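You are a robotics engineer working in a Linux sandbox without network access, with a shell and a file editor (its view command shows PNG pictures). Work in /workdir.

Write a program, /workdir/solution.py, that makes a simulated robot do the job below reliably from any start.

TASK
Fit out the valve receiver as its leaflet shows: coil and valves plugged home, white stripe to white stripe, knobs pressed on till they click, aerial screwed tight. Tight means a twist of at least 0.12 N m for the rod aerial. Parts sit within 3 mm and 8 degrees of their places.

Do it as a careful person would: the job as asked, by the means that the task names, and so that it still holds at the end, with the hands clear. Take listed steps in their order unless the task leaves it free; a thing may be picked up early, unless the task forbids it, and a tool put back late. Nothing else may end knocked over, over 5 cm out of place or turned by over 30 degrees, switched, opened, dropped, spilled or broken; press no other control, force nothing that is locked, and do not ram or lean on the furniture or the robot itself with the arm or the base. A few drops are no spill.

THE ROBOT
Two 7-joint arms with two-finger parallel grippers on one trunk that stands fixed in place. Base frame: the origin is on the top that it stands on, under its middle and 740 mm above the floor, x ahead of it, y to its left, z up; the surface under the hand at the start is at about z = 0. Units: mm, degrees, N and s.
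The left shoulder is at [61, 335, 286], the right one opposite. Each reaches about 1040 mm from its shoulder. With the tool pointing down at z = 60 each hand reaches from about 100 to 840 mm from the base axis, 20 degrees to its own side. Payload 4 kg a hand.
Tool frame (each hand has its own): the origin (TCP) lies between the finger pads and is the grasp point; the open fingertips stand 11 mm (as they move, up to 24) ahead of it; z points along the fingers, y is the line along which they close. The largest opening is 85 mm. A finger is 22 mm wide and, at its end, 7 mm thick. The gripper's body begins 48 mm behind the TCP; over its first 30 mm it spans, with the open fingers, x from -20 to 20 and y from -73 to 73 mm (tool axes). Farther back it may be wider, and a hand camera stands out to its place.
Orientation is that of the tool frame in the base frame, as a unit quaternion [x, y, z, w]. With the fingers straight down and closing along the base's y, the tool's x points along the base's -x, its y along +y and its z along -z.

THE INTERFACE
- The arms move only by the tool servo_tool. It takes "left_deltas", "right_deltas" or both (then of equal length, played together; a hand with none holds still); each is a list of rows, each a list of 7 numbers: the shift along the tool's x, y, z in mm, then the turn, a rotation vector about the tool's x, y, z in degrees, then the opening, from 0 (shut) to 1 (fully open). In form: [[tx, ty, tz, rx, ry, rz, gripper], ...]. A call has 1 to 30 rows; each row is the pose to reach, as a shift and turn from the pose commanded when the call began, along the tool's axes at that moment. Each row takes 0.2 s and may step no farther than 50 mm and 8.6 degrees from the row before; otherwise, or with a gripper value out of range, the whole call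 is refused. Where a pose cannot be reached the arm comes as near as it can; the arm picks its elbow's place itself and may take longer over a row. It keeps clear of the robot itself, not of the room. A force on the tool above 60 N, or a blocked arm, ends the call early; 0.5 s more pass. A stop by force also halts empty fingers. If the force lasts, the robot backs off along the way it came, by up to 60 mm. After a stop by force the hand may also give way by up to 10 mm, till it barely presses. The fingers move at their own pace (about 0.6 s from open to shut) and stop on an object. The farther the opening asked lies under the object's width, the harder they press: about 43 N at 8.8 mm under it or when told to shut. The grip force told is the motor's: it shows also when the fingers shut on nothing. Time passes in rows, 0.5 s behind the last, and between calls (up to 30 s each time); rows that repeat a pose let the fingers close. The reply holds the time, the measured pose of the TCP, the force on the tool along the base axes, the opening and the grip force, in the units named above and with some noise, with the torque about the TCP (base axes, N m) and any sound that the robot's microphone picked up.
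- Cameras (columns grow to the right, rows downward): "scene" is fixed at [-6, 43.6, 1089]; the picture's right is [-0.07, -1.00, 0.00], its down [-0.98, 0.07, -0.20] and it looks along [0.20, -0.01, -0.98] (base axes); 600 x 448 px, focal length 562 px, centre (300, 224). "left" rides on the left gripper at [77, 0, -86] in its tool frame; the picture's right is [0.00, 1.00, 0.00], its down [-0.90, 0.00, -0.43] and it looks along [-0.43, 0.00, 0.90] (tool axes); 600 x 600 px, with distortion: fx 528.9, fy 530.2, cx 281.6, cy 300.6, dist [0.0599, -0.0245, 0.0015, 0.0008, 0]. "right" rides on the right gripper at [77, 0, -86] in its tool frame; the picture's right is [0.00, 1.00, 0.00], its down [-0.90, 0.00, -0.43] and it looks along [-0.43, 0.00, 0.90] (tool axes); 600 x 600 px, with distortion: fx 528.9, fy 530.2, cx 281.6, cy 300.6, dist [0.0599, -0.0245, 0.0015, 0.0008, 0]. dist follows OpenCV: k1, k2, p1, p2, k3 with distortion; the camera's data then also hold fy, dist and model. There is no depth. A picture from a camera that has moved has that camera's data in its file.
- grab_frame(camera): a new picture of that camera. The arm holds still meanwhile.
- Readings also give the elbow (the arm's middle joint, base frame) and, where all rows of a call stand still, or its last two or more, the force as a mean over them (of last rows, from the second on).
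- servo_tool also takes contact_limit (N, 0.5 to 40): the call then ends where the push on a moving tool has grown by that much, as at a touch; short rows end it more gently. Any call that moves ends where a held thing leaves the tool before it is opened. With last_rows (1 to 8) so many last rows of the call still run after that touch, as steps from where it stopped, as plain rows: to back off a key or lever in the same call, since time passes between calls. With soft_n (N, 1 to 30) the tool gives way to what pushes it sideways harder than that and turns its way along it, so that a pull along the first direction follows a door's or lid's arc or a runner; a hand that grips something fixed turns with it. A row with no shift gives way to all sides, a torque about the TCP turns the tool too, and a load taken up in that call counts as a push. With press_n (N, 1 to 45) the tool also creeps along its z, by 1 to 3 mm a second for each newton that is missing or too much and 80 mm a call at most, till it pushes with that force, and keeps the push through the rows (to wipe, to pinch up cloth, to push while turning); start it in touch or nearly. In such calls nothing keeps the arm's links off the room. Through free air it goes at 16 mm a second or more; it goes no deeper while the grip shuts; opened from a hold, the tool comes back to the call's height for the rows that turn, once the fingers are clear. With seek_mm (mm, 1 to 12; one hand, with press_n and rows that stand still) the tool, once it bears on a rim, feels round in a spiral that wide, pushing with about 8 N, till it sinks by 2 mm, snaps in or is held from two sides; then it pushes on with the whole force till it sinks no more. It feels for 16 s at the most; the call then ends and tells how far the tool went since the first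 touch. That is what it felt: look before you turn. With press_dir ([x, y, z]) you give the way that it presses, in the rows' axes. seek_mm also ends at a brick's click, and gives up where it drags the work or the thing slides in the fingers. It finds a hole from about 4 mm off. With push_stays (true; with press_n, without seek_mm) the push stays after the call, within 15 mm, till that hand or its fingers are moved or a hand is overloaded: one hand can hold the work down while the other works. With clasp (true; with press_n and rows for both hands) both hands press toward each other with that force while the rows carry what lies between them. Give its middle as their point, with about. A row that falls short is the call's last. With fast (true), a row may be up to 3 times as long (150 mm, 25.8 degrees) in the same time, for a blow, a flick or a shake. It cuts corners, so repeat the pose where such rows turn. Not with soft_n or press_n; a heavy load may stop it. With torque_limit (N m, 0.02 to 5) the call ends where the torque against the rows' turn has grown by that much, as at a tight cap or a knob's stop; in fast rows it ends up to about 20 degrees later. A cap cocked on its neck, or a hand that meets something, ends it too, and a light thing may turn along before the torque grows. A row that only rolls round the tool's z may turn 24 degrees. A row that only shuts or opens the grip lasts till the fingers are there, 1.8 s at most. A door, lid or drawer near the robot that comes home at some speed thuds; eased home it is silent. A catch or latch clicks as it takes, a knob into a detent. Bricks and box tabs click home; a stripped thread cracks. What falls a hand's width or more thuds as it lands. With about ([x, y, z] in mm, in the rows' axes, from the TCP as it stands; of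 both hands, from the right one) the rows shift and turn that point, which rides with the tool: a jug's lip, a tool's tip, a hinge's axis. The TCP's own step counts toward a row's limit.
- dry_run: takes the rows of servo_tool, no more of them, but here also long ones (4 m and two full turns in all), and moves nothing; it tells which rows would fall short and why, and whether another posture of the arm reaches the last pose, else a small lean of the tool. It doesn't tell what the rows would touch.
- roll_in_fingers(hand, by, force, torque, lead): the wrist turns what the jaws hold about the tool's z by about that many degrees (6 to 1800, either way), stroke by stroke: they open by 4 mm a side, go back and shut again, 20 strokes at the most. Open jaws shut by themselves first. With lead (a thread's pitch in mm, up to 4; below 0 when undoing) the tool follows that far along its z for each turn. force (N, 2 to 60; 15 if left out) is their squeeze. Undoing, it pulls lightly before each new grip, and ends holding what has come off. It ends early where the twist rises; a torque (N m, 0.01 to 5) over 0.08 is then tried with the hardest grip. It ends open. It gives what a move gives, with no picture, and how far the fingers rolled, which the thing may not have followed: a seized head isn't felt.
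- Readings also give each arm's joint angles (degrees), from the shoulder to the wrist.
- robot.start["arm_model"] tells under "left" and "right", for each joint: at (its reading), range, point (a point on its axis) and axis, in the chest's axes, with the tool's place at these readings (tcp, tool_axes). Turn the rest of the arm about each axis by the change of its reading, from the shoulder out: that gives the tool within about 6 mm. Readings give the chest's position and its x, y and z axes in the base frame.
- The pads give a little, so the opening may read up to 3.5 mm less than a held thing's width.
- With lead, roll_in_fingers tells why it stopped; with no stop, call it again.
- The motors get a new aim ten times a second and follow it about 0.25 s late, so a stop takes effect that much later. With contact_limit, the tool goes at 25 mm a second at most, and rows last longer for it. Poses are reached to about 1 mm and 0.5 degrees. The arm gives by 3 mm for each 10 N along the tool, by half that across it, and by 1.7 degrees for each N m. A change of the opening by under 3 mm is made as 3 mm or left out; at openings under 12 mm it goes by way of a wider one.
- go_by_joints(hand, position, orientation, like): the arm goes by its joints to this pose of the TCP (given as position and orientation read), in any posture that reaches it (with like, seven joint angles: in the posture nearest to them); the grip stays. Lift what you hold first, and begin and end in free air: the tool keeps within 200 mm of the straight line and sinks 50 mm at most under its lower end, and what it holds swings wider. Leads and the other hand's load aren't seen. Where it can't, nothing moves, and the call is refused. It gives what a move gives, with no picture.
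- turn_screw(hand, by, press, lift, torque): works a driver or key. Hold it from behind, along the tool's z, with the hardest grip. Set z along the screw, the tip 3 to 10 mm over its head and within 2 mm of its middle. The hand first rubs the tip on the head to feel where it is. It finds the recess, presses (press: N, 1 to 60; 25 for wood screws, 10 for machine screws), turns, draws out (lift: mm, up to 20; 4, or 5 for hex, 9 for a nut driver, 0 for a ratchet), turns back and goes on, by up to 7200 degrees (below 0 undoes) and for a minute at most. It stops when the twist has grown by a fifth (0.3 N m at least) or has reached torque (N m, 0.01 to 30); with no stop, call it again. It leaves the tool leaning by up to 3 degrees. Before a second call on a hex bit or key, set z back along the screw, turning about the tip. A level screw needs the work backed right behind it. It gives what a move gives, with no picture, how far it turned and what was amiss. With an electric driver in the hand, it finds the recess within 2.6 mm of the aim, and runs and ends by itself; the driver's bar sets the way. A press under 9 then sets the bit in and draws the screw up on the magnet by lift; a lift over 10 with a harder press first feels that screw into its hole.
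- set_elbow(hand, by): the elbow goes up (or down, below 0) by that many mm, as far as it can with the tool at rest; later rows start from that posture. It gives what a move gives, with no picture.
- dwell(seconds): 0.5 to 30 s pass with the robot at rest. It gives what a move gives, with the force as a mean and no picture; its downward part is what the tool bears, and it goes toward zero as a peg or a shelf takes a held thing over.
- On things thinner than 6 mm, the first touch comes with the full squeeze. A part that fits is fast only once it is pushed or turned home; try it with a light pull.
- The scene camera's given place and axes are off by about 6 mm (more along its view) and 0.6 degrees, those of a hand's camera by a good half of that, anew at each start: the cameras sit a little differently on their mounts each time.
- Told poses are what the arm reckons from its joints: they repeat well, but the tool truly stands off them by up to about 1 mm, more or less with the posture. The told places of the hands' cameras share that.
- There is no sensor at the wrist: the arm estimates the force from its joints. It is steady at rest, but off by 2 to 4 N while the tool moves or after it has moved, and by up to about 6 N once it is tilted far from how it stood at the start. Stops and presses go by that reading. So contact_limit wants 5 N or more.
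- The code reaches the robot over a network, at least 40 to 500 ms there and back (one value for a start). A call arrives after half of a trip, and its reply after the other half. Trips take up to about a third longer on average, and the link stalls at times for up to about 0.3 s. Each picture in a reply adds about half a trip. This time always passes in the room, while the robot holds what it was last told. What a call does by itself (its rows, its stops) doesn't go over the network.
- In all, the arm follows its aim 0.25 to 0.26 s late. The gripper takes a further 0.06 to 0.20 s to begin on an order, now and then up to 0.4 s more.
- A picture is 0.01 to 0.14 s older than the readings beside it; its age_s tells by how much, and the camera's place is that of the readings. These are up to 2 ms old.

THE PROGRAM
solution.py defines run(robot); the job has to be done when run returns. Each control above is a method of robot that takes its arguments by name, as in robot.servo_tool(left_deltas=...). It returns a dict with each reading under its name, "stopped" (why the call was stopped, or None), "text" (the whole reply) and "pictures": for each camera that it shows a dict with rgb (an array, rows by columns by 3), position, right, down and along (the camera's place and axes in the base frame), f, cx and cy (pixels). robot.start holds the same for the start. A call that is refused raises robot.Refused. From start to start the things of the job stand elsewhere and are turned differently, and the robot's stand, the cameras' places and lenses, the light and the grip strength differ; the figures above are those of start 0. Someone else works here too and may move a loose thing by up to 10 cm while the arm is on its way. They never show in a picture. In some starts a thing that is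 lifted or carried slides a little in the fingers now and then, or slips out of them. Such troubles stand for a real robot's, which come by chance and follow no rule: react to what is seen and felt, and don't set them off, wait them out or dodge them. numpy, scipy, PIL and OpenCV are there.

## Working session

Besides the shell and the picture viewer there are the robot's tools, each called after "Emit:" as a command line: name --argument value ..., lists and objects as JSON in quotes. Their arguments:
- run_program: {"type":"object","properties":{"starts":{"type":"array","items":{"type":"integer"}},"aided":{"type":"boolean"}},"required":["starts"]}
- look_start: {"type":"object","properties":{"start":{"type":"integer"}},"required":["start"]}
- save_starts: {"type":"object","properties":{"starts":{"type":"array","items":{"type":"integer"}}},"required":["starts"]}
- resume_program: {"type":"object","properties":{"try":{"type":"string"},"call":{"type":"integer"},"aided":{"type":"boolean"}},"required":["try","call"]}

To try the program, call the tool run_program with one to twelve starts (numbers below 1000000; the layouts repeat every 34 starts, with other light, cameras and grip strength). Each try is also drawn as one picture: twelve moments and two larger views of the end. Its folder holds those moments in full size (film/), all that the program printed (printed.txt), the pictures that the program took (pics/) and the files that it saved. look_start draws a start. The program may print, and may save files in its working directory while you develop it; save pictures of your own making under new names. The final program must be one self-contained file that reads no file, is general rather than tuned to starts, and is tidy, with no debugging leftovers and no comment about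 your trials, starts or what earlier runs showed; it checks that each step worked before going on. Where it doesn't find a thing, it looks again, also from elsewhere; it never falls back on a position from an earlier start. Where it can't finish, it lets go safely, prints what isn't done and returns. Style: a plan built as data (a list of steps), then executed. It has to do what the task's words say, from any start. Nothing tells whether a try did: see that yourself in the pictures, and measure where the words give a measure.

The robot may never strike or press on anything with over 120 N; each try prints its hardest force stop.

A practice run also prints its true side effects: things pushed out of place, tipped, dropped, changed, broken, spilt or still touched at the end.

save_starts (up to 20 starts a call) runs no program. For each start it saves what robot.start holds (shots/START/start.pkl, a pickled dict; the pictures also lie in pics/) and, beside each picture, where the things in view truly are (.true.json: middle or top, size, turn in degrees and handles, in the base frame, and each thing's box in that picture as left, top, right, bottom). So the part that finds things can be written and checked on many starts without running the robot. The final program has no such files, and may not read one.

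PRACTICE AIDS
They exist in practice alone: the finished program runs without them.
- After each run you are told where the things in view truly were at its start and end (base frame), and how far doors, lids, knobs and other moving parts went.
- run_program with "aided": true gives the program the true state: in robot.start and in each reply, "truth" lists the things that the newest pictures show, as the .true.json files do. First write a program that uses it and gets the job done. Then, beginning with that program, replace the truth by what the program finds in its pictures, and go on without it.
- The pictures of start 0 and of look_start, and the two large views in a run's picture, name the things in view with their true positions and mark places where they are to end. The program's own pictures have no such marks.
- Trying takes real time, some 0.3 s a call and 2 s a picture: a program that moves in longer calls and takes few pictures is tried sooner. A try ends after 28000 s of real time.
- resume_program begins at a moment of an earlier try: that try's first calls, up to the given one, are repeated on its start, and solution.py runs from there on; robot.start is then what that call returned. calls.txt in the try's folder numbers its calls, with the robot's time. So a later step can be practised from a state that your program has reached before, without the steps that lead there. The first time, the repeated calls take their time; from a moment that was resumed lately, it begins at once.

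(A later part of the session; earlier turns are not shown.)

```bash
cd /workdir && cat dev/s1_core.py dev/s2_shapes.py dev/s3_things.py
```

```text
import collections
import contextlib
import copy
import dataclasses
import functools
import itertools
import math
from dataclasses import dataclass

import cv2
import numpy as np
from scipy.spatial.transform import Rotation


# ---------------------------------------------------------------------------------------------
# Poses (4 x 4 matrices, mm and degrees)
# ---------------------------------------------------------------------------------------------

UP = np.array([0.0, 0.0, 1.0])


def unit(v):
    v = np.asarray(v, float)
    return v / np.maximum(np.linalg.norm(v, axis=-1, keepdims=True), 1e-9)


def pose(place=(0, 0, 0), rotation=np.eye(3)):
    result = np.eye(4)
    result[:3, :3], result[:3, 3] = rotation, place
    return result


def frame(place, z, x):
    """The pose at a place with the given z axis, its x axis as near to x as can be."""
    z = unit(z)
    x = unit(np.asarray(x, float) - z * np.dot(x, z))
    return pose(place, np.column_stack([x, np.cross(z, x), z]))


def shift(x=0.0, y=0.0, z=0.0):
    return pose((x, y, z))


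def turn(x=0.0, y=0.0, z=0.0):
    return pose(rotation=cv2.Rodrigues(np.radians([float(x), float(y), float(z)]))[0])


def nudge(six):
    return shift(*six[:3]) @ turn(*six[3:6])


def inverse(t):
    return pose(-t[:3, :3].T @ t[:3, 3], t[:3, :3].T)


def apply(t, points):
    return np.asarray(points, float) @ t[:3, :3].T + t[:3, 3]


def rotation_vector(t):
    return np.degrees(cv2.Rodrigues(np.ascontiguousarray(t[:3, :3]))[0].ravel())


def apart(a, b):
    """Distance and angle between two poses."""
    step = inverse(a) @ b
    return np.linalg.norm(step[:3, 3]), np.linalg.norm(rotation_vector(step))


def angle_between(a, b):
    return math.degrees(math.acos(np.clip(np.dot(unit(a), unit(b)), -1, 1)))


def heading(degrees):
    return np.array([math.cos(math.radians(degrees)), math.sin(math.radians(degrees)), 0.0])


def wrap(degrees):
    return (degrees + 180.0) % 360.0 - 180.0


def pointing_down(place, yaw=0.0):
    return frame(place, -UP, heading(yaw))


def between(a, b, share):
    """The pose at a share of the straight way from a to b."""
    step = inverse(a) @ b
    return a @ nudge(share * np.r_[step[:3, 3], rotation_vector(step)])


# ---------------------------------------------------------------------------------------------
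# Solids: what may be touched, and what hides other things from a camera
# ---------------------------------------------------------------------------------------------

SIGNS = np.array(list(itertools.product((-1.0, 1.0), repeat=3)))


class Solid:
    """A box with rounded edges; a rod is such a box with no thickness of its own."""

    def __init__(self, place, half, radius=0.0):
        self.pose, self.half, self.radius = place, np.asarray(half, float), radius

    def moved(self, t):
        return Solid(t @ self.pose, self.half, self.radius)

    def distance(self, points):
        beyond = np.abs((points - self.pose[:3, 3]) @ self.pose[:3, :3]) - self.half
        return np.linalg.norm(np.maximum(beyond, 0), axis=-1) + np.minimum(beyond.max(-1), 0) - self.radius

    def hides(self, points):
        """Which of the points lie behind the box, seen from the origin."""
        eye, ways = inverse(self.pose)[:3, 3], points @ self.pose[:3, :3] + 1e-9
        enter, leave = ((side * np.sign(ways) * (self.half + self.radius) - eye) / ways for side in (-1, 1))
        return np.maximum(enter.max(-1), 0) < np.minimum(leave.min(-1), 1)

    def grid(self, gap):
        """Points on the faces of the box, before its edges are rounded."""
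        steps = [np.linspace(-h, h, math.ceil(2 * h / gap) + 1) for h in self.half]
        points = np.array(list(itertools.product(*steps)))
        return apply(self.pose, points[(np.abs(points) >= self.half - 1e-6).any(1)])


def box(low, high, radius=0.0):
    low, high = np.asarray(low, float), np.asarray(high, float)
    return Solid(pose((low + high) / 2), np.maximum(np.abs(high - low) / 2 - radius, 0), radius)


def rod(a, b, radius, wide=0.0):
    """A rod from a to b; with wide, a slab that reaches so much farther along x."""
    a, b = np.asarray(a, float), np.asarray(b, float)
    across = (1, 0, 0) if abs(unit(b - a)[0]) < 0.9 else (0, 1, 0)
    return Solid(frame((a + b) / 2, b - a, across), (wide, 0, np.linalg.norm(b - a) / 2), radius)


def moved(solids, t):
    return [solid.moved(t) for solid in solids]


def balls(solids):
    """Rows of x, y, z and radius that stand in for the solids when these move."""
    grids = [solid.grid(max(solid.radius, 7.0)) for solid in solids]
    return np.vstack([np.c_[grid, np.full(len(grid), solid.radius)] for grid, solid in zip(grids, solids)])


def placed(rows, poses):
    """The balls at one pose, or at each of a stack of poses."""
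    poses = np.asarray(poses)
    points = rows[:, :3] @ np.swapaxes(poses[..., :3, :3], -1, -2) + poses[..., None, :3, 3]
    return np.concatenate([points, np.broadcast_to(rows[:, 3:], (*points.shape[:-1], 1))], -1)


def clearance(rows, solids, enough=60.0):
    """The least gap between a set of balls (or each of a stack of sets) and the solids."""
    points = rows[..., :3].reshape(-1, 3)
    low, high = points.min(0), points.max(0)
    reach = np.linalg.norm(high - low) / 2 + rows[..., 3].max() + enough
    gap = np.full(rows.shape[:-2], enough)
    for solid in solids:
        if solid.distance((low + high) / 2) < reach:
            gap = np.minimum(gap, (solid.distance(rows[..., :3]) - rows[..., 3]).min(-1))
    return gap


# ---------------------------------------------------------------------------------------------
# The robot's shape and kinematics
# ---------------------------------------------------------------------------------------------

FULL_OPENING = 85.0
WRIST = 310.0
CAMERA = frame((77, 0, -86), (-0.43, 0, 0.903), (0, 1, 0))
MAST = [rod((0, 0, 0), (0, 0, 30), 50), box((-115, -28, 78), (75, 28, 104), 4), rod((0, 0, 100), (-260, 0, 1000), 17)]


def fingertip(opening):
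    """How far the fingertips stand ahead of the TCP."""
    return math.sqrt(57.0 ** 2 - (opening / 2 - 6.3) ** 2) - 33.0


def finger_solids(opening):
    tip, gap, solids = fingertip(opening), opening / 2, []
    for side in (-1, 1):
        knee = (0, side * (gap + 25), tip - 53)
        solids += [box((-11, side * gap, tip - 38), (11, side * (gap + 7.5), tip), 1),
                   box((-8, side * (gap + 7), tip - 38), (8, side * (gap + 13), tip - 7), 3),
                   rod((0, side * (gap + 7), tip - 38), knee, 7, wide=6),
                   rod(knee, (0, side * (56 + gap / 5), -77), 8, wide=6)]
    return solids


PALM = [box((-20, -42, -90), (20, 42, -48), 16), rod((0, 0, -122), (0, 0, -150), 41),
        box((-21, -21, -26), (21, 21, 2), 12).moved(CAMERA), box((-55, -25, -124), (-20, 25, -84), 14),
        box((30, -48, -172), (82, 48, -136), 16)]


@functools.lru_cache(maxsize=None)
def hand_balls(opening):
    return balls(finger_solids(opening) + PALM)


class Arm:
    """Forward and inverse kinematics of one arm, from the model that the robot tells."""

    def __init__(self, model, chest):
        self.at, self.limits = np.array(model["at"]), np.array(model["range"])
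        self.points, self.axes = np.array(model["point"]) + chest, unit(model["axis"])
        self.tool = frame(np.array(model["tcp"]) + chest, model["tool_axes"][2], model["tool_axes"][0])
        self.shoulder = np.r_[self.points[0, :2], self.points[1, 2]]

    def forward(self, joints):
        """The tool's pose, and a point on each joint's axis with that axis."""
        rotation, offset, points, axes = np.eye(3), np.zeros(3), [], []
        for point, axis, angle in zip(self.points, self.axes, np.radians(joints - self.at)):
            points.append(rotation @ point + offset)
            axes.append(rotation @ axis)
            rotation = rotation @ cv2.Rodrigues(axis * angle)[0]
            offset = points[-1] - rotation @ point
        return pose(offset, rotation) @ self.tool, np.array(points), np.array(axes)

    def follow(self, goal, joints):
        """The joint angles for the goal that lie next to the given ones, the elbow's swivel kept."""
        joints, free = np.array(joints, float), [0, 1, 3, 4, 5, 6]
        for _ in range(30):
            tool, points, axes = self.forward(joints)
            error = np.r_[(goal - tool)[:3, 3] / 300, np.radians(rotation_vector(goal @ inverse(tool)))]
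            if np.abs(error).max() < 2e-4:
                return joints
            jacobian = np.hstack([np.cross(axes, tool[:3, 3] - points) / 300, axes]).T[:, free]
            step = jacobian.T @ np.linalg.solve(jacobian @ jacobian.T + 1e-4 * np.eye(6), error)
            joints[free] += np.degrees(step * min(1.0, 0.5 / np.abs(step).max()))
        return None

    def allows(self, joints, spare=2.0):
        return joints is not None and bool(((joints > self.limits[:, 0] + spare)
                                            & (joints < self.limits[:, 1] - spare)).all())

    def outward(self, place):
        """The heading from the shoulder to a place."""
        return math.degrees(math.atan2(place[1] - self.shoulder[1], place[0] - self.shoulder[0]))

    def reaches(self, goals):
        """Whether the wrist would be neither too near to the shoulder nor too far from it."""
        span = np.linalg.norm(goals[..., :3, 3] - WRIST * goals[..., :3, 2] - self.shoulder, axis=-1)
        return (span > 255) & (span < 710)

    def posture(self, goal, swivel=0.0):
        """Joint angles for the goal with the elbow up, or None."""
        if not self.reaches(goal):
            return None
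        joints = np.array([self.outward(apply(goal, (0, 0, -WRIST))) * self.axes[0, 2], 15, swivel, 105, 0, 55, 0])
        joints[6] = rotation_vector(inverse(self.forward(joints)[0]) @ goal)[2] * np.sign(self.axes[6] @ self.tool[:3, 2])
        joints = self.follow(goal, joints)
        if joints is None:
            return None
        if abs(wrap(joints[4])) > 110:
            joints[4:] = joints[4] + 180, -joints[5], joints[6] + 180
        return wrap(joints) if self.allows(wrap(joints)) else None

    def base(self):
        """The column and the shoulder, with the berth that the robot's own guard gives them."""
        return [rod(self.shoulder * (1, 1, 0), self.shoulder, 60), rod(self.shoulder - UP, self.shoulder + UP, 72)]

    def links(self, joints, berth=0.0):
        tool, points, _ = self.forward(joints)
        return [rod(self.shoulder, points[3], 50 + berth), rod(points[3], points[5], 46 + berth),
                rod(points[5], apply(tool, (0, 0, -150)), 40 + berth)]


# ---------------------------------------------------------------------------------------------
# The things of the job
# ---------------------------------------------------------------------------------------------

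# Middle and spread of log(red / green), log(green / blue) and log(brightness / surroundings).
COLOURS = {
    "green": ((-0.62, 0.38, -0.4), (0.28, 0.28, 0.8)),
    "red": ((0.90, 0.10, 0.0), (0.30, 0.18, 0.9)),
    "gold": ((0.28, 1.05, -0.1), (0.14, 0.33, 0.9)),
    "orange": ((0.60, 0.66, 0.0), (0.17, 0.27, 0.7)),
    "cream": ((0.07, 0.19, 0.6), (0.09, 0.11, 0.30)),
    "silver": ((0.03, 0.07, 0.3), (0.10, 0.11, 0.50)),
    "glass": ((0.01, 0.11, -0.4), (0.11, 0.14, 0.45)),
    "black": ((0.03, 0.03, -0.9), (0.13, 0.15, 0.45)),
    "brown": ((0.40, 0.21, -0.42), (0.17, 0.13, 0.45)),
    "panel": ((0.04, 0.00, -0.3), (0.11, 0.11, 0.45)),
    "tan": ((0.30, 0.33, 0.6), (0.11, 0.14, 0.50)),
    "wood": ((0.17, 0.35, 0.4), (0.09, 0.11, 0.35)),
    "beige": ((0.09, 0.18, 0.0), (0.09, 0.12, 0.50)),
    "paper": ((0.03, 0.04, 0.5), (0.09, 0.10, 0.45)),
}


def rectangle(x, y, half_x, half_y):
    return np.array([x, y]) + np.array([(-1, -1), (1, -1), (1, 1), (-1, 1)]) * (half_x, half_y)


def circle(x, y, radius, corners=24):
    return np.array([x, y]) + radius * np.array([heading(360 * k / corners)[:2] for k in range(corners)])


def dotted(a, b, gap):
    """Points along a straight edge, and the edge's direction at each."""
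    a, b = np.asarray(a, float), np.asarray(b, float)
    count = max(1, round(np.linalg.norm(b - a) / gap))
    return a + (np.arange(count)[:, None] + 0.5) / count * (b - a), np.tile(unit(b - a), (count, 1))


def joined(pieces):
    return tuple(np.vstack(column) for column in zip(*pieces))


class Drawing:
    """A thing known by level outlines (corners, height, gap between samples) and by its colours from above."""

    middle, bands = 0.0, ()

    def __init__(self, outlines, patches):
        self.patches = patches
        self.lines = joined(dotted((*a, z), (*b, z), gap) for corners, z, gap in outlines
                            for a, b in zip(corners, np.roll(corners, -1, 0)))

    def edges(self, eye):
        return self.lines


# The board's frame lies on the table under its middle, x away from the robot.
BOARD_TOP, RACK_TOP = 9.0, 25.0
RACKS = [rectangle(0, y, 110, 24) for y in (-245, 245)]
RACK_HOLES = [(75, 245), (0, 245), (-75, 245), (75, -245), (-5, -245)]
AERIAL_PEG = (-80, -245)
BOARD = Drawing(
    [(rectangle(0, 0, 170, 380), BOARD_TOP, 6)] + [(rack, RACK_TOP, 3) for rack in RACKS]
    + [(circle(*hole, 11, 16), RACK_TOP, 3) for hole in RACK_HOLES],
    [("wood", 1.0, RACKS, []),
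     ("beige", 1.0, [rectangle(0, 0, 170, 380)], [rectangle(0, 0, 140, 350)]),
     ("beige", -1.0, [rectangle(0, 0, 200, 410)], [rectangle(0, 0, 170, 380)])])
TABLE = [box((-300, -1500, -100), (1200, 1500, 0))]
BOARD_SOLIDS = [box((-170, -380, 0), (170, 380, BOARD_TOP))] + [
    box((*rack[0], 0), (*rack[2], RACK_TOP)) for rack in RACKS]
WALLS = [box((-900, 580, -100), (900, 900, 1500)), box((385, -1500, -100), (700, 900, 1500))]

# The leaflet's frame lies on the table in the middle of its lower edge; it leans back along x.
LEAFLET_PATCHES = [("paper", 1.0, [rectangle(5, 0, 5, 210)], []),
                   ("paper", -1.0, [rectangle(-8, 0, 5, 210)], []),
                   ("paper", -0.5, [rectangle(5, side * 232, 5, 16) for side in (-1, 1)], [])]
LEAFLET_SOLIDS = [box((0, -214, 0), (8, 214, 335)).moved(shift(-2) @ turn(y=35))]

# The cabinet's frame lies level with the tops of the sockets, x along their row and y to the back.
CABINET_TOP, PANEL = 88.0, -14.5
SOCKETS = [(x, 33.0) for x in (-124.0, -62.0, 0.0, 62.0, 124.0)]
PINS = [(-6, -6, 2.0), (6, -6, 2.0), (-6, 6, 1.55), (6, 6, 1.55)]
SHAFTS, STUD = [(-100.0, -37.0), (30.0, -37.0)], (124.0, -41.0)
CABINET = Drawing(
    [(rectangle(*socket, 18, 18), 0, 2) for socket in SOCKETS]
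    + [(rectangle(x, y - 14, 2, 4), 0, 1) for x, y in SOCKETS]
    + [(circle(x + dx, y + dy, r + 0.2, 12), 0, 1) for x, y in SOCKETS for dx, dy, r in PINS]
    + [(rectangle(radius, 0, 2, 0.5) @ turn(z=angle)[:2, :2].T + shaft, PANEL, 3)
       for shaft, radius in zip(SHAFTS, (18.5, 27.5)) for angle in range(-45, 226, 15)]
    + [(circle(*STUD, 11), -9, 1.5), (rectangle(0, -1, 158.6, 69), -16, 4)],
    [("panel", 1.0, [rectangle(0, 0, 156, 66)], [rectangle(*socket, 22, 22) for socket in SOCKETS]),
     ("panel", -1.0, [rectangle(0, 0, 190, 100)], [rectangle(0, 0, 164, 74)]),
     ("panel", -0.5, [rectangle(*socket, 16, 16) for socket in SOCKETS] + [circle(*STUD, 10)], []),
     ("tan", 0.5, [rectangle(*socket, 16, 16) for socket in SOCKETS], [])])
CABINET_SOLIDS = ([box((-166, -77, -90), (166, 76, PANEL), 1)]
                  + [box((x - 18, y - 18, PANEL), (x + 18, y + 18, 0)) for x, y in SOCKETS]
                  + [rod((*post, PANEL), (*post, -3), 4) for post in SHAFTS + [STUD]])


@dataclass(frozen=True, eq=False)
class Part:
    """A part to be fitted: a solid of revolution about z, its foot at 0 and its white stripe towards -y."""

    name: str
    kind: str
    profile: tuple  # height, radius and whether the corner there shows as a line
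    bands: tuple  # from, to and colour
    seat: tuple  # where its foot ends up, in the cabinet's frame
    crown: float  # how far down the fingertips reach when it is held from above
    waist: float  # the height at which it is held from the side and leaves its crown free
    keyed: bool = False

    @property
    def length(self):
        return self.profile[-1][0]

    @property
    def middle(self):
        return self.length / 2

    def turned_over(self, place):
        return place @ shift(z=self.length) @ turn(x=180)

    def radius(self, heights):
        heights_known, radii, _ = np.array(self.profile, float).T
        return np.interp(heights, heights_known + 1e-6 * np.arange(len(radii)), radii, left=0, right=0)

    def width(self, low, high):
        return 2 * self.radius(np.linspace(low, high, 40)).max()

    def solids(self):
        cuts = np.linspace(0, self.length, math.ceil(self.length / 26) + 1)
        solids = [box((-9, -9, -12), (9, 9, 4), 4)] if self.kind == "valve" else []
        for low, high in zip(cuts, cuts[1:]):
            radius = self.width(low + 0.1, high - 0.1) / 2
            solids.append(box((-radius, -radius, low - 2 * (low > 0)), (radius, radius, high), min(radius, 10)))
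        return solids

    def balls(self):
        """Points on the part's surface."""
        heights = np.linspace(0.01, self.length - 0.01, 12)
        rings = [np.c_[circle(0, 0, self.radius(z), 12), np.full(12, z), np.zeros(12)] for z in heights]
        return np.vstack(rings + ([[(x, y, -10, r) for x, y, r in PINS]] if self.kind == "valve" else []))

    def patches(self, upright):
        """Its colours from above, as it stands on its foot or lies along x."""
        def shape(low, high, grown):
            if upright:
                return circle(0, 0, self.width(low, high) / 2 + grown)
            heights = np.linspace(low + 0.1, high - 0.1, 16)
            side = np.c_[np.linspace(low - grown, high + grown, 16) - self.middle, self.radius(heights) + grown]
            return np.vstack([side, side[::-1] * (1, -1)])

        bands = self.bands[-1:] if upright else self.bands[:2]
        return ([(colour, 1 / len(bands), [shape(low, high, -2)], []) for low, high, colour in bands]
                + [(bands[0][2], -0.5, [shape(*bands[0][:2], 12)], [shape(*bands[0][:2], 4)]),
                   ("edge", 1.0, [shape(0, self.length, 0)], [])])

    def edges(self, eye):
        """Points and directions of the outline and the creases that show from the eye."""
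        heights, radii, creased = np.array(self.profile, float).T
        far, towards = math.hypot(*eye[:2]), math.degrees(math.atan2(eye[1], eye[0]))
        outwards, upwards = (unit(np.c_[np.diff(heights), np.diff(radii)]) * (1, -1)).T
        pieces = []
        for k, (z, r) in enumerate(zip(heights[:-1], radii[:-1])):
            grazing = (r - upwards[k] * (eye[2] - z) / outwards[k]) / far if outwards[k] > 0.2 else 2
            if abs(grazing) < 1:
                for side in (-1, 1):
                    out = heading(towards + side * math.degrees(math.acos(grazing)))
                    pieces.append(dotted(r * out + z * UP, radii[k + 1] * out + heights[k + 1] * UP, 2))
            if k and r > 0:
                out = np.c_[circle(0, 0, 1, round(3 * r)), np.zeros(round(3 * r))]
                below, above = (outwards[j] * (out @ eye - r) + upwards[j] * (eye[2] - z) > 0 for j in (k - 1, k))
                out = out[below | above if creased[k] else below != above]
                pieces.append((r * out + z * UP, np.cross(UP, out)))
        if self.keyed:
            for (x, y, r), side in itertools.product(PINS, (-1, 1)):
                at = (x, y, 0) + side * r * unit(np.cross(UP, eye - (x, y, 0)))
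                pieces.append(dotted(at - 8 * UP, at - UP, 1.5))
            if -eye[1] > 0.45 * far + 15:
                pieces += [dotted((x, -15, 4), (x, -15, 21), 1) for x in (-2, 2)]
        points, directions = joined(pieces)
        rays = points[:, None] + unit(eye - points)[:, None] * np.geomspace(1.5, 70, 12)[:, None]
        free = (np.hypot(rays[..., 0], rays[..., 1]) >= self.radius(rays[..., 2]) - 0.25).all(1)
        return points[free], directions[free]


def valve(name, socket, body, bands, crown):
    foot = ((0, 0, 0), (0, 13.8, 1), (0.8, 14.5, 0), (23.5, 14.5, 1))
    return Part(name, "valve", foot + body, bands, (*SOCKETS[socket], 0), crown, 11)


def knob(name, shaft, radius, top, colour):
    profile = ((0, 0, 0), (0, radius, 1), (16, radius, 1), (20, top, 1), (20, 0, 0))
    return Part(name, "knob", profile, ((0, 20, colour),), (*SHAFTS[shaft], -12), 3, 10)


TUBE = ((27, 15, 0), (70, 15, 0), (80, 10, 0), (84, 0, 0))
COIL = valve("green coil", 0, ((23.5, 15.2, 0), (28, 15.2, 1), (28.1, 16, 0), (61.4, 16, 0), (61.5, 15.2, 1),
                               (69, 15.2, 0), (69, 18, 1), (73, 18, 1), (73, 0, 0)),
             ((0, 28, "brown"), (28, 61.5, "green"), (61.5, 73, "brown")), 27)
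RED = valve("red valve", 1, TUBE, ((0, 24, "black"), (24, 80, "red")), 36)
GOLD = valve("gold valve", 2, TUBE, ((0, 24, "black"), (24, 80, "gold")), 36)
SILVER = valve("silver valve", 3, ((38, 17.5, 0), (54, 18, 0), (64, 15.5, 0), (74, 11, 0), (88, 11, 0), (92, 8, 0),
                                   (94, 0, 0)), ((0, 24, "black"), (24, 90, "silver")), 75)
CLEAR = valve("clear valve", 4, ((72, 21, 0), (94, 15, 0), (102, 0, 0)), ((0, 24, "brown"), (24, 96, "glass")), 58)
CREAM_KNOB = knob("cream knob", 0, 14, 12, "cream")
ORANGE_KNOB = knob("orange knob", 1, 23, 19, "orange")
AERIAL = Part("rod aerial", "aerial",
              ((0, 0, 0), (0, 11.7, 0), (16, 11.7, 1), (22, 2.7, 1), (116, 2.7, 0), (119, 4.9, 0), (122, 4.9, 0),
               (125, 1.5, 0), (125, 0, 0)), ((0, 21, "gold"),), (*STUD, -9), 76, 45)
PARTS = [COIL, RED, GOLD, SILVER, CLEAR, CREAM_KNOB, ORANGE_KNOB, AERIAL]
```

```bash
cd /workdir && cat dev/s4_vision.py dev/s5_scene.py
```

```text
# ---------------------------------------------------------------------------------------------
# Vision
# ---------------------------------------------------------------------------------------------

ALL_ROUND = unit([way for way in itertools.product((-1, 0, 1), repeat=3) if any(way)])


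class View:
    """A picture with its camera's pose, and with the depth of whatever is known to block the sight."""

    def __init__(self, camera, picture, mount):
        self.camera, self.rgb = camera, picture["rgb"].astype(np.float32)
        self.pose = frame(picture["position"], picture["along"], picture["right"]) @ mount
        self.focal = np.array([picture["f"], picture.get("fy", picture["f"])])
        self.centre = np.array([picture["cx"], picture["cy"]])
        self.distortion = picture.get("dist", np.zeros(5))
        self.blocked, self.walls = np.full(self.rgb.shape[:2], np.inf, np.float32), []
        self.tones = self.tones_of(self.rgb)

    @staticmethod
    def tones_of(rgb):
        red, green, blue = np.log(cv2.GaussianBlur(rgb, (0, 0), 0.8) + 8).transpose(2, 0, 1)
        light = (red + green + blue) / 3
        small = cv2.resize(light, None, fx=0.125, fy=0.125, interpolation=cv2.INTER_AREA)
        around = cv2.medianBlur((small * 45).astype(np.uint8), 23).astype(np.float32) / 45
        return np.dstack([red - green, green - blue, light - cv2.resize(around, light.shape[::-1])])

    def at(self, place):
        view = copy.copy(self)
        view.pose = place
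        return view

    def behind(self, solids, walls=()):
        """The same view, with small solids and large walls hiding what lies behind them."""
        view = copy.copy(self)
        view.blocked, view.walls = self.blocked.copy(), self.walls + moved(walls, inverse(self.pose))
        for solid in moved(solids, inverse(self.pose)):
            points = (solid.grid(80.0)[:, None] + (solid.radius + 1) * ALL_ROUND).reshape(-1, 3)
            points = points[points[:, 2] > 15]
            if len(points) > 2:
                hull = cv2.convexHull(self.pixels(points).astype(np.int32))
                covered = cv2.fillConvexPoly(np.zeros(view.blocked.shape, np.uint8), hull, 1) > 0
                view.blocked[covered] = np.minimum(view.blocked[covered], points[:, 2].min())
        return view

    def pixels(self, local):
        k1, k2, p1, p2, k3 = self.distortion
        flat = local[..., :2] / np.maximum(local[..., 2:], 1.0)
        x, y = np.clip(flat[..., 0], -1, 1), np.clip(flat[..., 1], -1, 1)
        r2 = x * x + y * y
        bend = np.stack([2 * p1 * x * y + p2 * (r2 + 2 * x * x), 2 * p2 * x * y + p1 * (r2 + 2 * y * y)], -1)
        return (flat * (1 + r2 * (k1 + r2 * (k2 + r2 * k3)))[..., None] + bend) * self.focal + self.centre

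    def sees(self, points):
        """The pixels of the points, and which of them are in sight."""
        local = apply(inverse(self.pose), points)
        pixels = self.pixels(local)
        inner = np.clip(pixels, 3, np.array(self.rgb.shape[1::-1]) - 4)
        column, row = np.moveaxis(inner.astype(int), -1, 0)
        seen = (inner == pixels).all(-1) & (local[..., 2] > 15) & (local[..., 2] < self.blocked[row, column])
        for wall in self.walls:
            seen &= ~wall.hides(local)
        return pixels, seen


def sample(image, pixels):
    grid = pixels.reshape(len(pixels), -1, 2).astype(np.float32)
    values = cv2.remap(image, grid, None, cv2.INTER_LINEAR, borderMode=cv2.BORDER_REPLICATE)
    return values.reshape(*pixels.shape[:-1], 3)


def resemblance(tones, colour):
    middle, spread = np.array(COLOURS[colour], np.float32)
    return np.exp(-0.5 * (((tones - middle) / spread) ** 2).sum(-1))


def edge_field(layers):
    """The squared slope of a picture as complex numbers, which tell an edge's direction but not its sense."""
    down, right = np.gradient(np.atleast_3d(layers), axis=(0, 1))
    return ((down + 1j * right) ** 2).sum(-1)


def search(patches, views, height, yaws, cell, count):
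    """The level poses at which a pattern of patches best matches the views, laid flat at a height."""
    y, x = np.meshgrid(np.arange(-760, 680, cell), np.arange(-80, 760, cell))
    maps, looks = dict.fromkeys((colour for colour, *_ in patches), 0), 0
    for view in views:
        pixels, seen = view.sees(np.dstack([x, y, np.full(x.shape, height)]))
        tones, looks = sample(view.tones, pixels), looks + seen
        for colour in maps:
            if colour == "edge":
                edges = edge_field(tones)
                maps[colour] = maps[colour] + seen * edges / (np.abs(edges) + 0.004)
            else:
                maps[colour] = maps[colour] + seen * resemblance(tones, colour)
    maps = {colour: (values / np.maximum(looks, 1)).astype(np.complex64) for colour, values in maps.items()}
    half = math.ceil(max(np.linalg.norm(np.vstack(inner), axis=1).max() for _, _, inner, _ in patches) / cell) + 2
    best, best_yaw = np.full(x.shape, -9, np.float32), np.zeros(x.shape)
    for yaw in yaws:
        kernels = dict.fromkeys(maps, 0)
        for colour, weight, inner, without in patches:
            mask = np.zeros((2 * half + 1,) * 2, np.uint8)
            for corners, value in [(corners, 255) for corners in inner] + [(corners, 0) for corners in without]:
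                cells = (corners @ turn(z=yaw)[:2, :2].T / cell + half)[:, ::-1]
                cv2.fillPoly(mask, [np.round(cells * 16).astype(np.int32)], value, cv2.LINE_AA, 4)
            kernel = edge_field(cv2.GaussianBlur(mask / 255, (0, 0), 0.7)) if colour == "edge" else mask / 255
            kernels[colour] = kernels[colour] + weight * kernel / np.abs(kernel).sum()
        score = sum(cv2.filter2D(side(maps[colour]), -1, side(kernel), borderType=cv2.BORDER_CONSTANT)
                    for colour, kernel in kernels.items() for side in (np.real, np.imag) if side(kernel).any())
        best_yaw[score > best], best = yaw, np.maximum(score, best)
    found = []
    while len(found) < count and best.max() > 0.15:
        peak = np.unravel_index(best.argmax(), best.shape)
        found.append(shift(x[peak], y[peak], height) @ turn(z=best_yaw[peak]))
        best[np.hypot(x - x[peak], y - y[peak]) < 16] = -9
    return found


def edges_near(view, pixels, normals, reach):
    """Along each normal: where the picture has edges, and how clear they are."""
    steps = np.arange(-reach - 2.0, reach + 3)
    beside = np.array([-1.5, 0, 1.5])[:, None] * (normals[:, ::-1] * (1, -1))[:, None, None]
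    line = sample(view.rgb, pixels[:, None, None] + steps[:, None, None] * normals[:, None, None] + beside).mean(2)
    slope = np.linalg.norm(line[:, 2:] - line[:, :-2], axis=2)
    before, here, after = slope[:, :-2], slope[:, 1:-1], slope[:, 2:]
    peak = (here >= before) & (here > after)
    places = steps[2:-2] + peak * 0.5 * (before - after) / np.minimum(before - 2 * here + after, -1e-6)
    contrast = (here / (line[:, 2:-2].mean(2) + 40)) ** 2
    return places, peak * contrast / (contrast + 0.12 ** 2)


@dataclass
class Fit:
    pose: np.ndarray
    support: float  # the share of the outline in sight that lies on edges of the pictures
    views: list  # the views, their cameras corrected
    mounts: dict  # the correction of each camera


def best_of(fits):
    return max(fits, key=lambda found: found.support, default=Fit(None, 0.0, [], {}))


def fit(shape, start, views, slack, loose=(0.0, 0.0), blurs=(3.0, 1.5, 0.7, 0.35)):
    """Move a shape till its outline lies on the edges in the views.

    slack tells how far it may shift and turn about its own axes, loose how far the cameras may.
    """
    cameras = sorted({view.camera for view in views}) if loose[0] else []
    spread = np.r_[slack, np.tile(np.repeat(loose, 3), len(cameras))] + 1e-4
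    change, hits = np.zeros(len(spread)), np.zeros(1)

    def shape_pose(x):
        return start @ shift(z=shape.middle) @ nudge(x) @ shift(z=-shape.middle)

    def mount(camera, x):
        return nudge(x[6 + 6 * cameras.index(camera):]) if cameras else np.eye(4)

    def pixels_of(view, points, x):
        return view.pixels(apply(inverse(view.pose @ mount(view.camera, x)) @ shape_pose(x), points))

    for blur in blurs:
        groups = []
        for view in views:
            local = view.at(inverse(shape_pose(change)) @ view.pose @ mount(view.camera, change))
            points, directions = shape.edges(local.pose[:3, 3])
            pixels, seen = local.sees(points)
            if seen.sum() < 12:
                continue
            points, pixels = points[seen], pixels[seen]
            normals = unit(pixels_of(view, points + 0.2 * directions[seen], change) - pixels)[:, ::-1] * (1, -1)
            width = max(0.9, blur * view.focal[0] / np.median(np.linalg.norm(points - local.pose[:3, 3], axis=1)))
            slopes = np.column_stack([((pixels_of(view, points, change + 0.05 * step) - pixels) * normals).sum(1)
                                      for step in np.eye(len(change))]) / 0.05
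            groups.append((slopes, width, *edges_near(view, pixels, normals, int(2.5 * width) + 1)))
        if not groups:
            return Fit(start, 0.0, views, {})
        origin = change.copy()
        for _ in range(15):
            matrix, pull, hits = np.diag(spread ** -2), -change / spread ** 2, []
            for slopes, width, places, clarity in groups:
                offsets = places - (slopes @ (change - origin))[:, None]
                weights = clarity * np.exp(-0.5 * (offsets / width) ** 2)
                trust = 1 / (weights.sum(1) + 0.3) / (2 * width) ** 2
                matrix += slopes.T @ (slopes * (trust * weights.sum(1))[:, None])
                pull += slopes.T @ (trust * (weights * offsets).sum(1))
                hits.append(weights.max(1))
            change = change + np.linalg.solve(matrix, pull)
        hits = np.concatenate(hits)
    return Fit(shape_pose(change), hits.sum() / (len(hits) + 15),
               [view.at(view.pose @ mount(view.camera, change)) for view in views],
               {camera: mount(camera, change) for camera in cameras})


def colour_match(part, place, views):
    """How well a part at this pose shows its colours, from 0 to 1."""
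    scores, weights = [], []
    for low, high, colour in part.bands:
        rings = [np.c_[circle(0, 0, 0.6 * part.radius(z)), np.full(24, z)] for z in np.linspace(low + 3, high - 3, 8)]
        points, values = np.vstack(rings), []
        for view in views:
            local = view.at(inverse(place) @ view.pose)
            pixels, seen = local.sees(points)
            if high == part.bands[-1][1] or abs(unit(local.pose[:3, 3])[2]) < 0.7:
                values += list(resemblance(sample(view.tones, pixels), colour)[seen])
        if len(values) > 40:
            scores.append(np.log(np.mean(values) + 1e-6))
            weights.append(min(high - low, 24))
    return math.exp(np.average(scores, weights=weights)) if scores else 0.0


def right_way_round(part, place, views):
    """The part's pose; a knob's is turned over where the views show the bore in its other face."""
    votes = 0
    for view in views if part.kind == "knob" else ():
        local = view.at(inverse(place) @ view.pose)
        over = unit(local.pose[:3, 3] - part.middle * UP)[2]
        face = np.array([np.c_[circle(0, 0, r), np.full(24, part.length * (over > 0))] for r in (1, 2.5, 4, 8, 9)])
        pixels, seen = local.sees(face)
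        if abs(over) > 0.5 and seen[:3].all():
            light = sample(view.rgb, pixels).mean(-1)
            bore = np.percentile(light[:3], 8) < 0.7 * np.median(light[3:])
            votes += 1 if bore == (over > 0) else -1
    return part.turned_over(place) if votes > 0 else place


def stripe_azimuth(place, views):
    """Where the white stripe stands on a valve's foot, in degrees about its axis, or None.

    The views show the valve spun about its axis, so gloss and shade are what they have in common.
    """
    ring, steps = circle(0, 0, 14.9, 360), np.arange(360)
    points = np.dstack([np.tile(ring[:, None], (1, 8, 1)), np.tile(np.linspace(5, 19, 8), (360, 1))])
    lights, sights = [], []
    for view in views:
        local = view.at(inverse(place) @ view.pose)
        pixels, seen = local.sees(points)
        towards = round(math.degrees(math.atan2(local.pose[1, 3], local.pose[0, 3])))
        facing = np.clip((unit(local.pose[:2, 3] - ring) * unit(ring)).sum(1) - 0.35, 0, None) * seen.mean(1)
        lights.append(np.roll(np.log(np.median(sample(view.rgb, pixels).min(2), 1) + 15), -towards))
        sights.append((towards, facing))
    total, weights = np.zeros(360), np.full(360, 0.05)
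    for light, (towards, facing) in zip(lights - np.median(lights, 0), sights):
        on, beside = ([light[(steps - towards + way * off) % 360] for way in (-1, 1)] for off in (4, 12))
        total, weights = total + facing * (np.min(on, 0) - np.max(beside, 0)), weights + facing
    score = total / weights
    best = int(score.argmax())
    off = wrap(steps - best)
    if score[best] < max(0.15, 1.5 * score[np.abs(off) > 20].max()):
        return None
    return best + off[(np.abs(off) < 8) & (score > score[best] / 2)].mean()


# ---------------------------------------------------------------------------------------------
# What is known about the table
# ---------------------------------------------------------------------------------------------

PART_SEEN, PART_PLAIN, OUTLINE_SEEN = 0.26, 0.34, 0.5


class Trouble(Exception):
    """Something did not go as planned."""


class Refusal(Trouble):
    """The robot would not make a move."""


def upright(place):
    return place[2, 2] > 0.8


def lying(place):
    return abs(place[2, 2]) <= 0.8


def parallax(place, views):
    """The widest angle between the lines of sight on a place."""
    rays = [view.pose[:3, 3] - place for view in views if view.sees(place[None])[1][0]]
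    return max((angle_between(a, b) for a, b in itertools.combinations(rays, 2)), default=0.0)


def judge(part, guess, views, level=False):
    """How convincingly the views show a part near the guess, and its pose there; level keeps height and tilt."""
    free = 0.02 if level else 1.0
    slack = (5 * free, 4, 4, 8, 6 * free, 0) if lying(guess) else (4, 4, 4 * free, 2 * free, 2 * free, 0)
    found = fit(part, guess, views, slack, blurs=(3, 1.5, 0.8))
    return found.support * colour_match(part, found.pose, views) ** 0.5, found.pose


class Scene:
    """The poses of the things, as they were last seen."""

    def __init__(self):
        self.board = self.leaflet = self.cabinet = None
        self.loose, self.seated, self.letdowns = {}, [], collections.defaultdict(list)

    def seat(self, part):
        return self.cabinet @ shift(*part.seat)

    def part_solids(self, without=None):
        places = {**self.loose, **{part: self.seat(part) for part in self.seated}}
        return [solid for part in places if part is not without for solid in moved(part.solids, places[part])]

    def obstacles(self, without=None):
        """What stands on the table and the board."""
        return (moved(BOARD_SOLIDS[1:] + WALLS, self.board) + moved(LEAFLET_SOLIDS, self.leaflet)
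                + moved(CABINET_SOLIDS, self.cabinet) + self.part_solids(without))

    def solids(self):
        if self.cabinet is None:
            return moved(TABLE, shift(z=190))
        return TABLE + moved(BOARD_SOLIDS[:1], self.board) + self.obstacles()

    def find_board(self, views):
        best = best_of(fit(BOARD, guess @ shift(z=-20), views, (8, 8, 0, 0, 0, 2), (2, 0.3), (5, 3, 1.5, 0.7))
                       for guess in search(BOARD.patches, views, 20, range(-12, 13, 2), 4, 2))
        leaflets = search(LEAFLET_PATCHES, views, 4, range(-8, 9), 3, 1)
        if best.support < OUTLINE_SEEN or not leaflets:
            return False
        self.board, self.leaflet = best.pose, shift(z=-4) @ leaflets[0]
        return True

    def fit_cabinet(self, guess, views, slack, loose, blurs):
        seated = [solid for part in self.seated for solid in moved(part.solids, guess @ shift(*part.seat))]
        return fit(CABINET, guess, [view.behind(seated) for view in views], slack, loose, blurs)

    def find_cabinet(self, views):
        best = best_of(self.fit_cabinet(guess @ shift(x, 0, CABINET_TOP - 80) @ turn(z=flip), views,
                                        (6, 6, 2, 1, 1, 3), (2, 0.3), (4, 2, 1, 0.5))
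                       for guess in search(CABINET.patches, views, 80, range(0, 360, 4), 4, 1)
                       for flip in (0, 180) for x in (-12, 0, 12))
        if best.support >= OUTLINE_SEEN:
            self.cabinet = best.pose
        return best.support >= OUTLINE_SEEN

    def confirm_cabinet(self, views):
        found = self.fit_cabinet(self.cabinet, views, (3, 3, 0.7, 0.3, 0.3, 1), (0, 0), (3, 1.5, 0.7, 0.35))
        if found.support >= OUTLINE_SEEN:
            self.cabinet = found.pose
        return found.support >= OUTLINE_SEEN

    def camera_offset(self, views):
        """How far a camera that was turned over the cabinet is off its place, from where each view alone puts that."""
        guesses = [self.cabinet @ shift(x, y) for x, y in itertools.product((0, -7, 7), repeat=2)]
        places = np.array([best_of(self.fit_cabinet(guess, [view], (6, 6, 1, 0.5, 0.5, 2), (0, 0), (4, 2, 1))
                                   for guess in guesses).pose[:3, 3] for view in views])
        rows = np.vstack([np.c_[np.eye(3), -view.pose[:3, :3]] for view in views])
        middle, offset = np.split(np.linalg.lstsq(rows, (places - places.mean(0)).ravel(), rcond=0.01)[0], 2)
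        self.cabinet = pose(places.mean(0) + middle, self.cabinet[:3, :3])
        return pose(offset)

    def clear_of_others(self, part, views):
        solids = MAST[:2] + moved(LEAFLET_SOLIDS, self.leaflet) + self.part_solids(part)
        return [view.behind(solids, moved(CABINET_SOLIDS[:1], self.cabinet)) for view in views]

    def could_rest(self, part, place):
        """Whether a part at this pose would be neither in the air nor inside something."""
        rows = placed(part.balls, place)
        bulk = MAST + moved(CABINET_SOLIDS[:1], self.cabinet) + moved(LEAFLET_SOLIDS, self.leaflet)
        ground = TABLE + moved(BOARD_SOLIDS[:1], self.board) + self.obstacles(part)
        return clearance(rows, bulk) > -10 and clearance(rows, ground) < 14

    def doubt(self, part):
        """Forget where a part is, and trust that place less from now on."""
        self.letdowns[part].append(self.loose.pop(part))

    def guesses(self, part, views, floor):
        """Poses in which the part may rest on a surface at this height."""
        lying = search(part.patches(False), views, floor + part.width(0, part.length) / 2, range(0, 360, 10), 2.5, 4)
        band, foot = 0.9 * part.bands[-1][1], floor + (0 if part.kind == "knob" else 14)
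        standing = search(part.patches(True), views, foot + band, [0], 2.5, 3)
        return ([guess @ turn(y=90) @ shift(z=-part.middle) for guess in lying]
                + [guess @ shift(z=-band) for guess in standing])

    def find(self, part, views, floors=(BOARD_TOP,), needed=-math.inf):
        """Search the views for a loose part."""
        views = self.clear_of_others(part, views)
        guesses = [guess for floor in floors for guess in self.guesses(part, views, floor)]
        if part.kind != "knob":
            guesses += [self.board @ shift(*hole, RACK_TOP) for hole in RACK_HOLES + [AERIAL_PEG]]
        if max(floors) > BOARD_TOP:
            guesses.append(self.seat(part) @ shift(z=5))
        finds = [(score - 0.1 * sum(apart(place, before)[0] < 25 for before in self.letdowns[part]), place)
                 for score, place in (judge(part, guess, views) for guess in guesses)
                 if score >= PART_SEEN and self.could_rest(part, place)]
        score, place = max(finds, key=lambda found: found[0], default=(-math.inf, None))
        if score > needed:
            self.loose[part] = judge(part, right_way_round(part, place, views), views)[1]
        return score > needed

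    def confirm(self, part, views):
        """Whether the part still shows where it was; its pose is brought up to date."""
        views = self.clear_of_others(part, views)
        score, place = judge(part, self.loose[part], views)
        if score >= PART_SEEN:
            if parallax(apply(place, part.middle * UP), views) < 8:
                place = judge(part, self.loose[part], views, level=True)[1]
            self.loose[part] = right_way_round(part, place, views)
        return score >= PART_SEEN

    def in_sight(self, part, view):
        """The share of a loose part that the view should show."""
        return self.clear_of_others(part, [view])[0].sees(apply(self.loose[part], part.balls[:, :3]))[1].mean()

    def gone_from(self, part, view):
        """Whether the view looks at the part's place and shows nothing like it."""
        return (self.in_sight(part, view) > 0.6
                and judge(part, self.loose[part], self.clear_of_others(part, [view]))[0] < PART_SEEN / 2)

    def refresh(self, views):
        """Follow up the loose parts that are in full sight, and the cabinet."""
        outline = apply(self.cabinet, CABINET.lines[0])
        if max(view.sees(outline)[1].mean() for view in views) > 0.3 and not self.confirm_cabinet(views):
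            self.find_cabinet(views)
        for part in list(self.loose):
            if max(self.in_sight(part, view) for view in views) > 0.8 and not self.confirm(part, views):
                if self.gone_from(part, views[-1]):
                    self.find(part, views, needed=PART_PLAIN)
```

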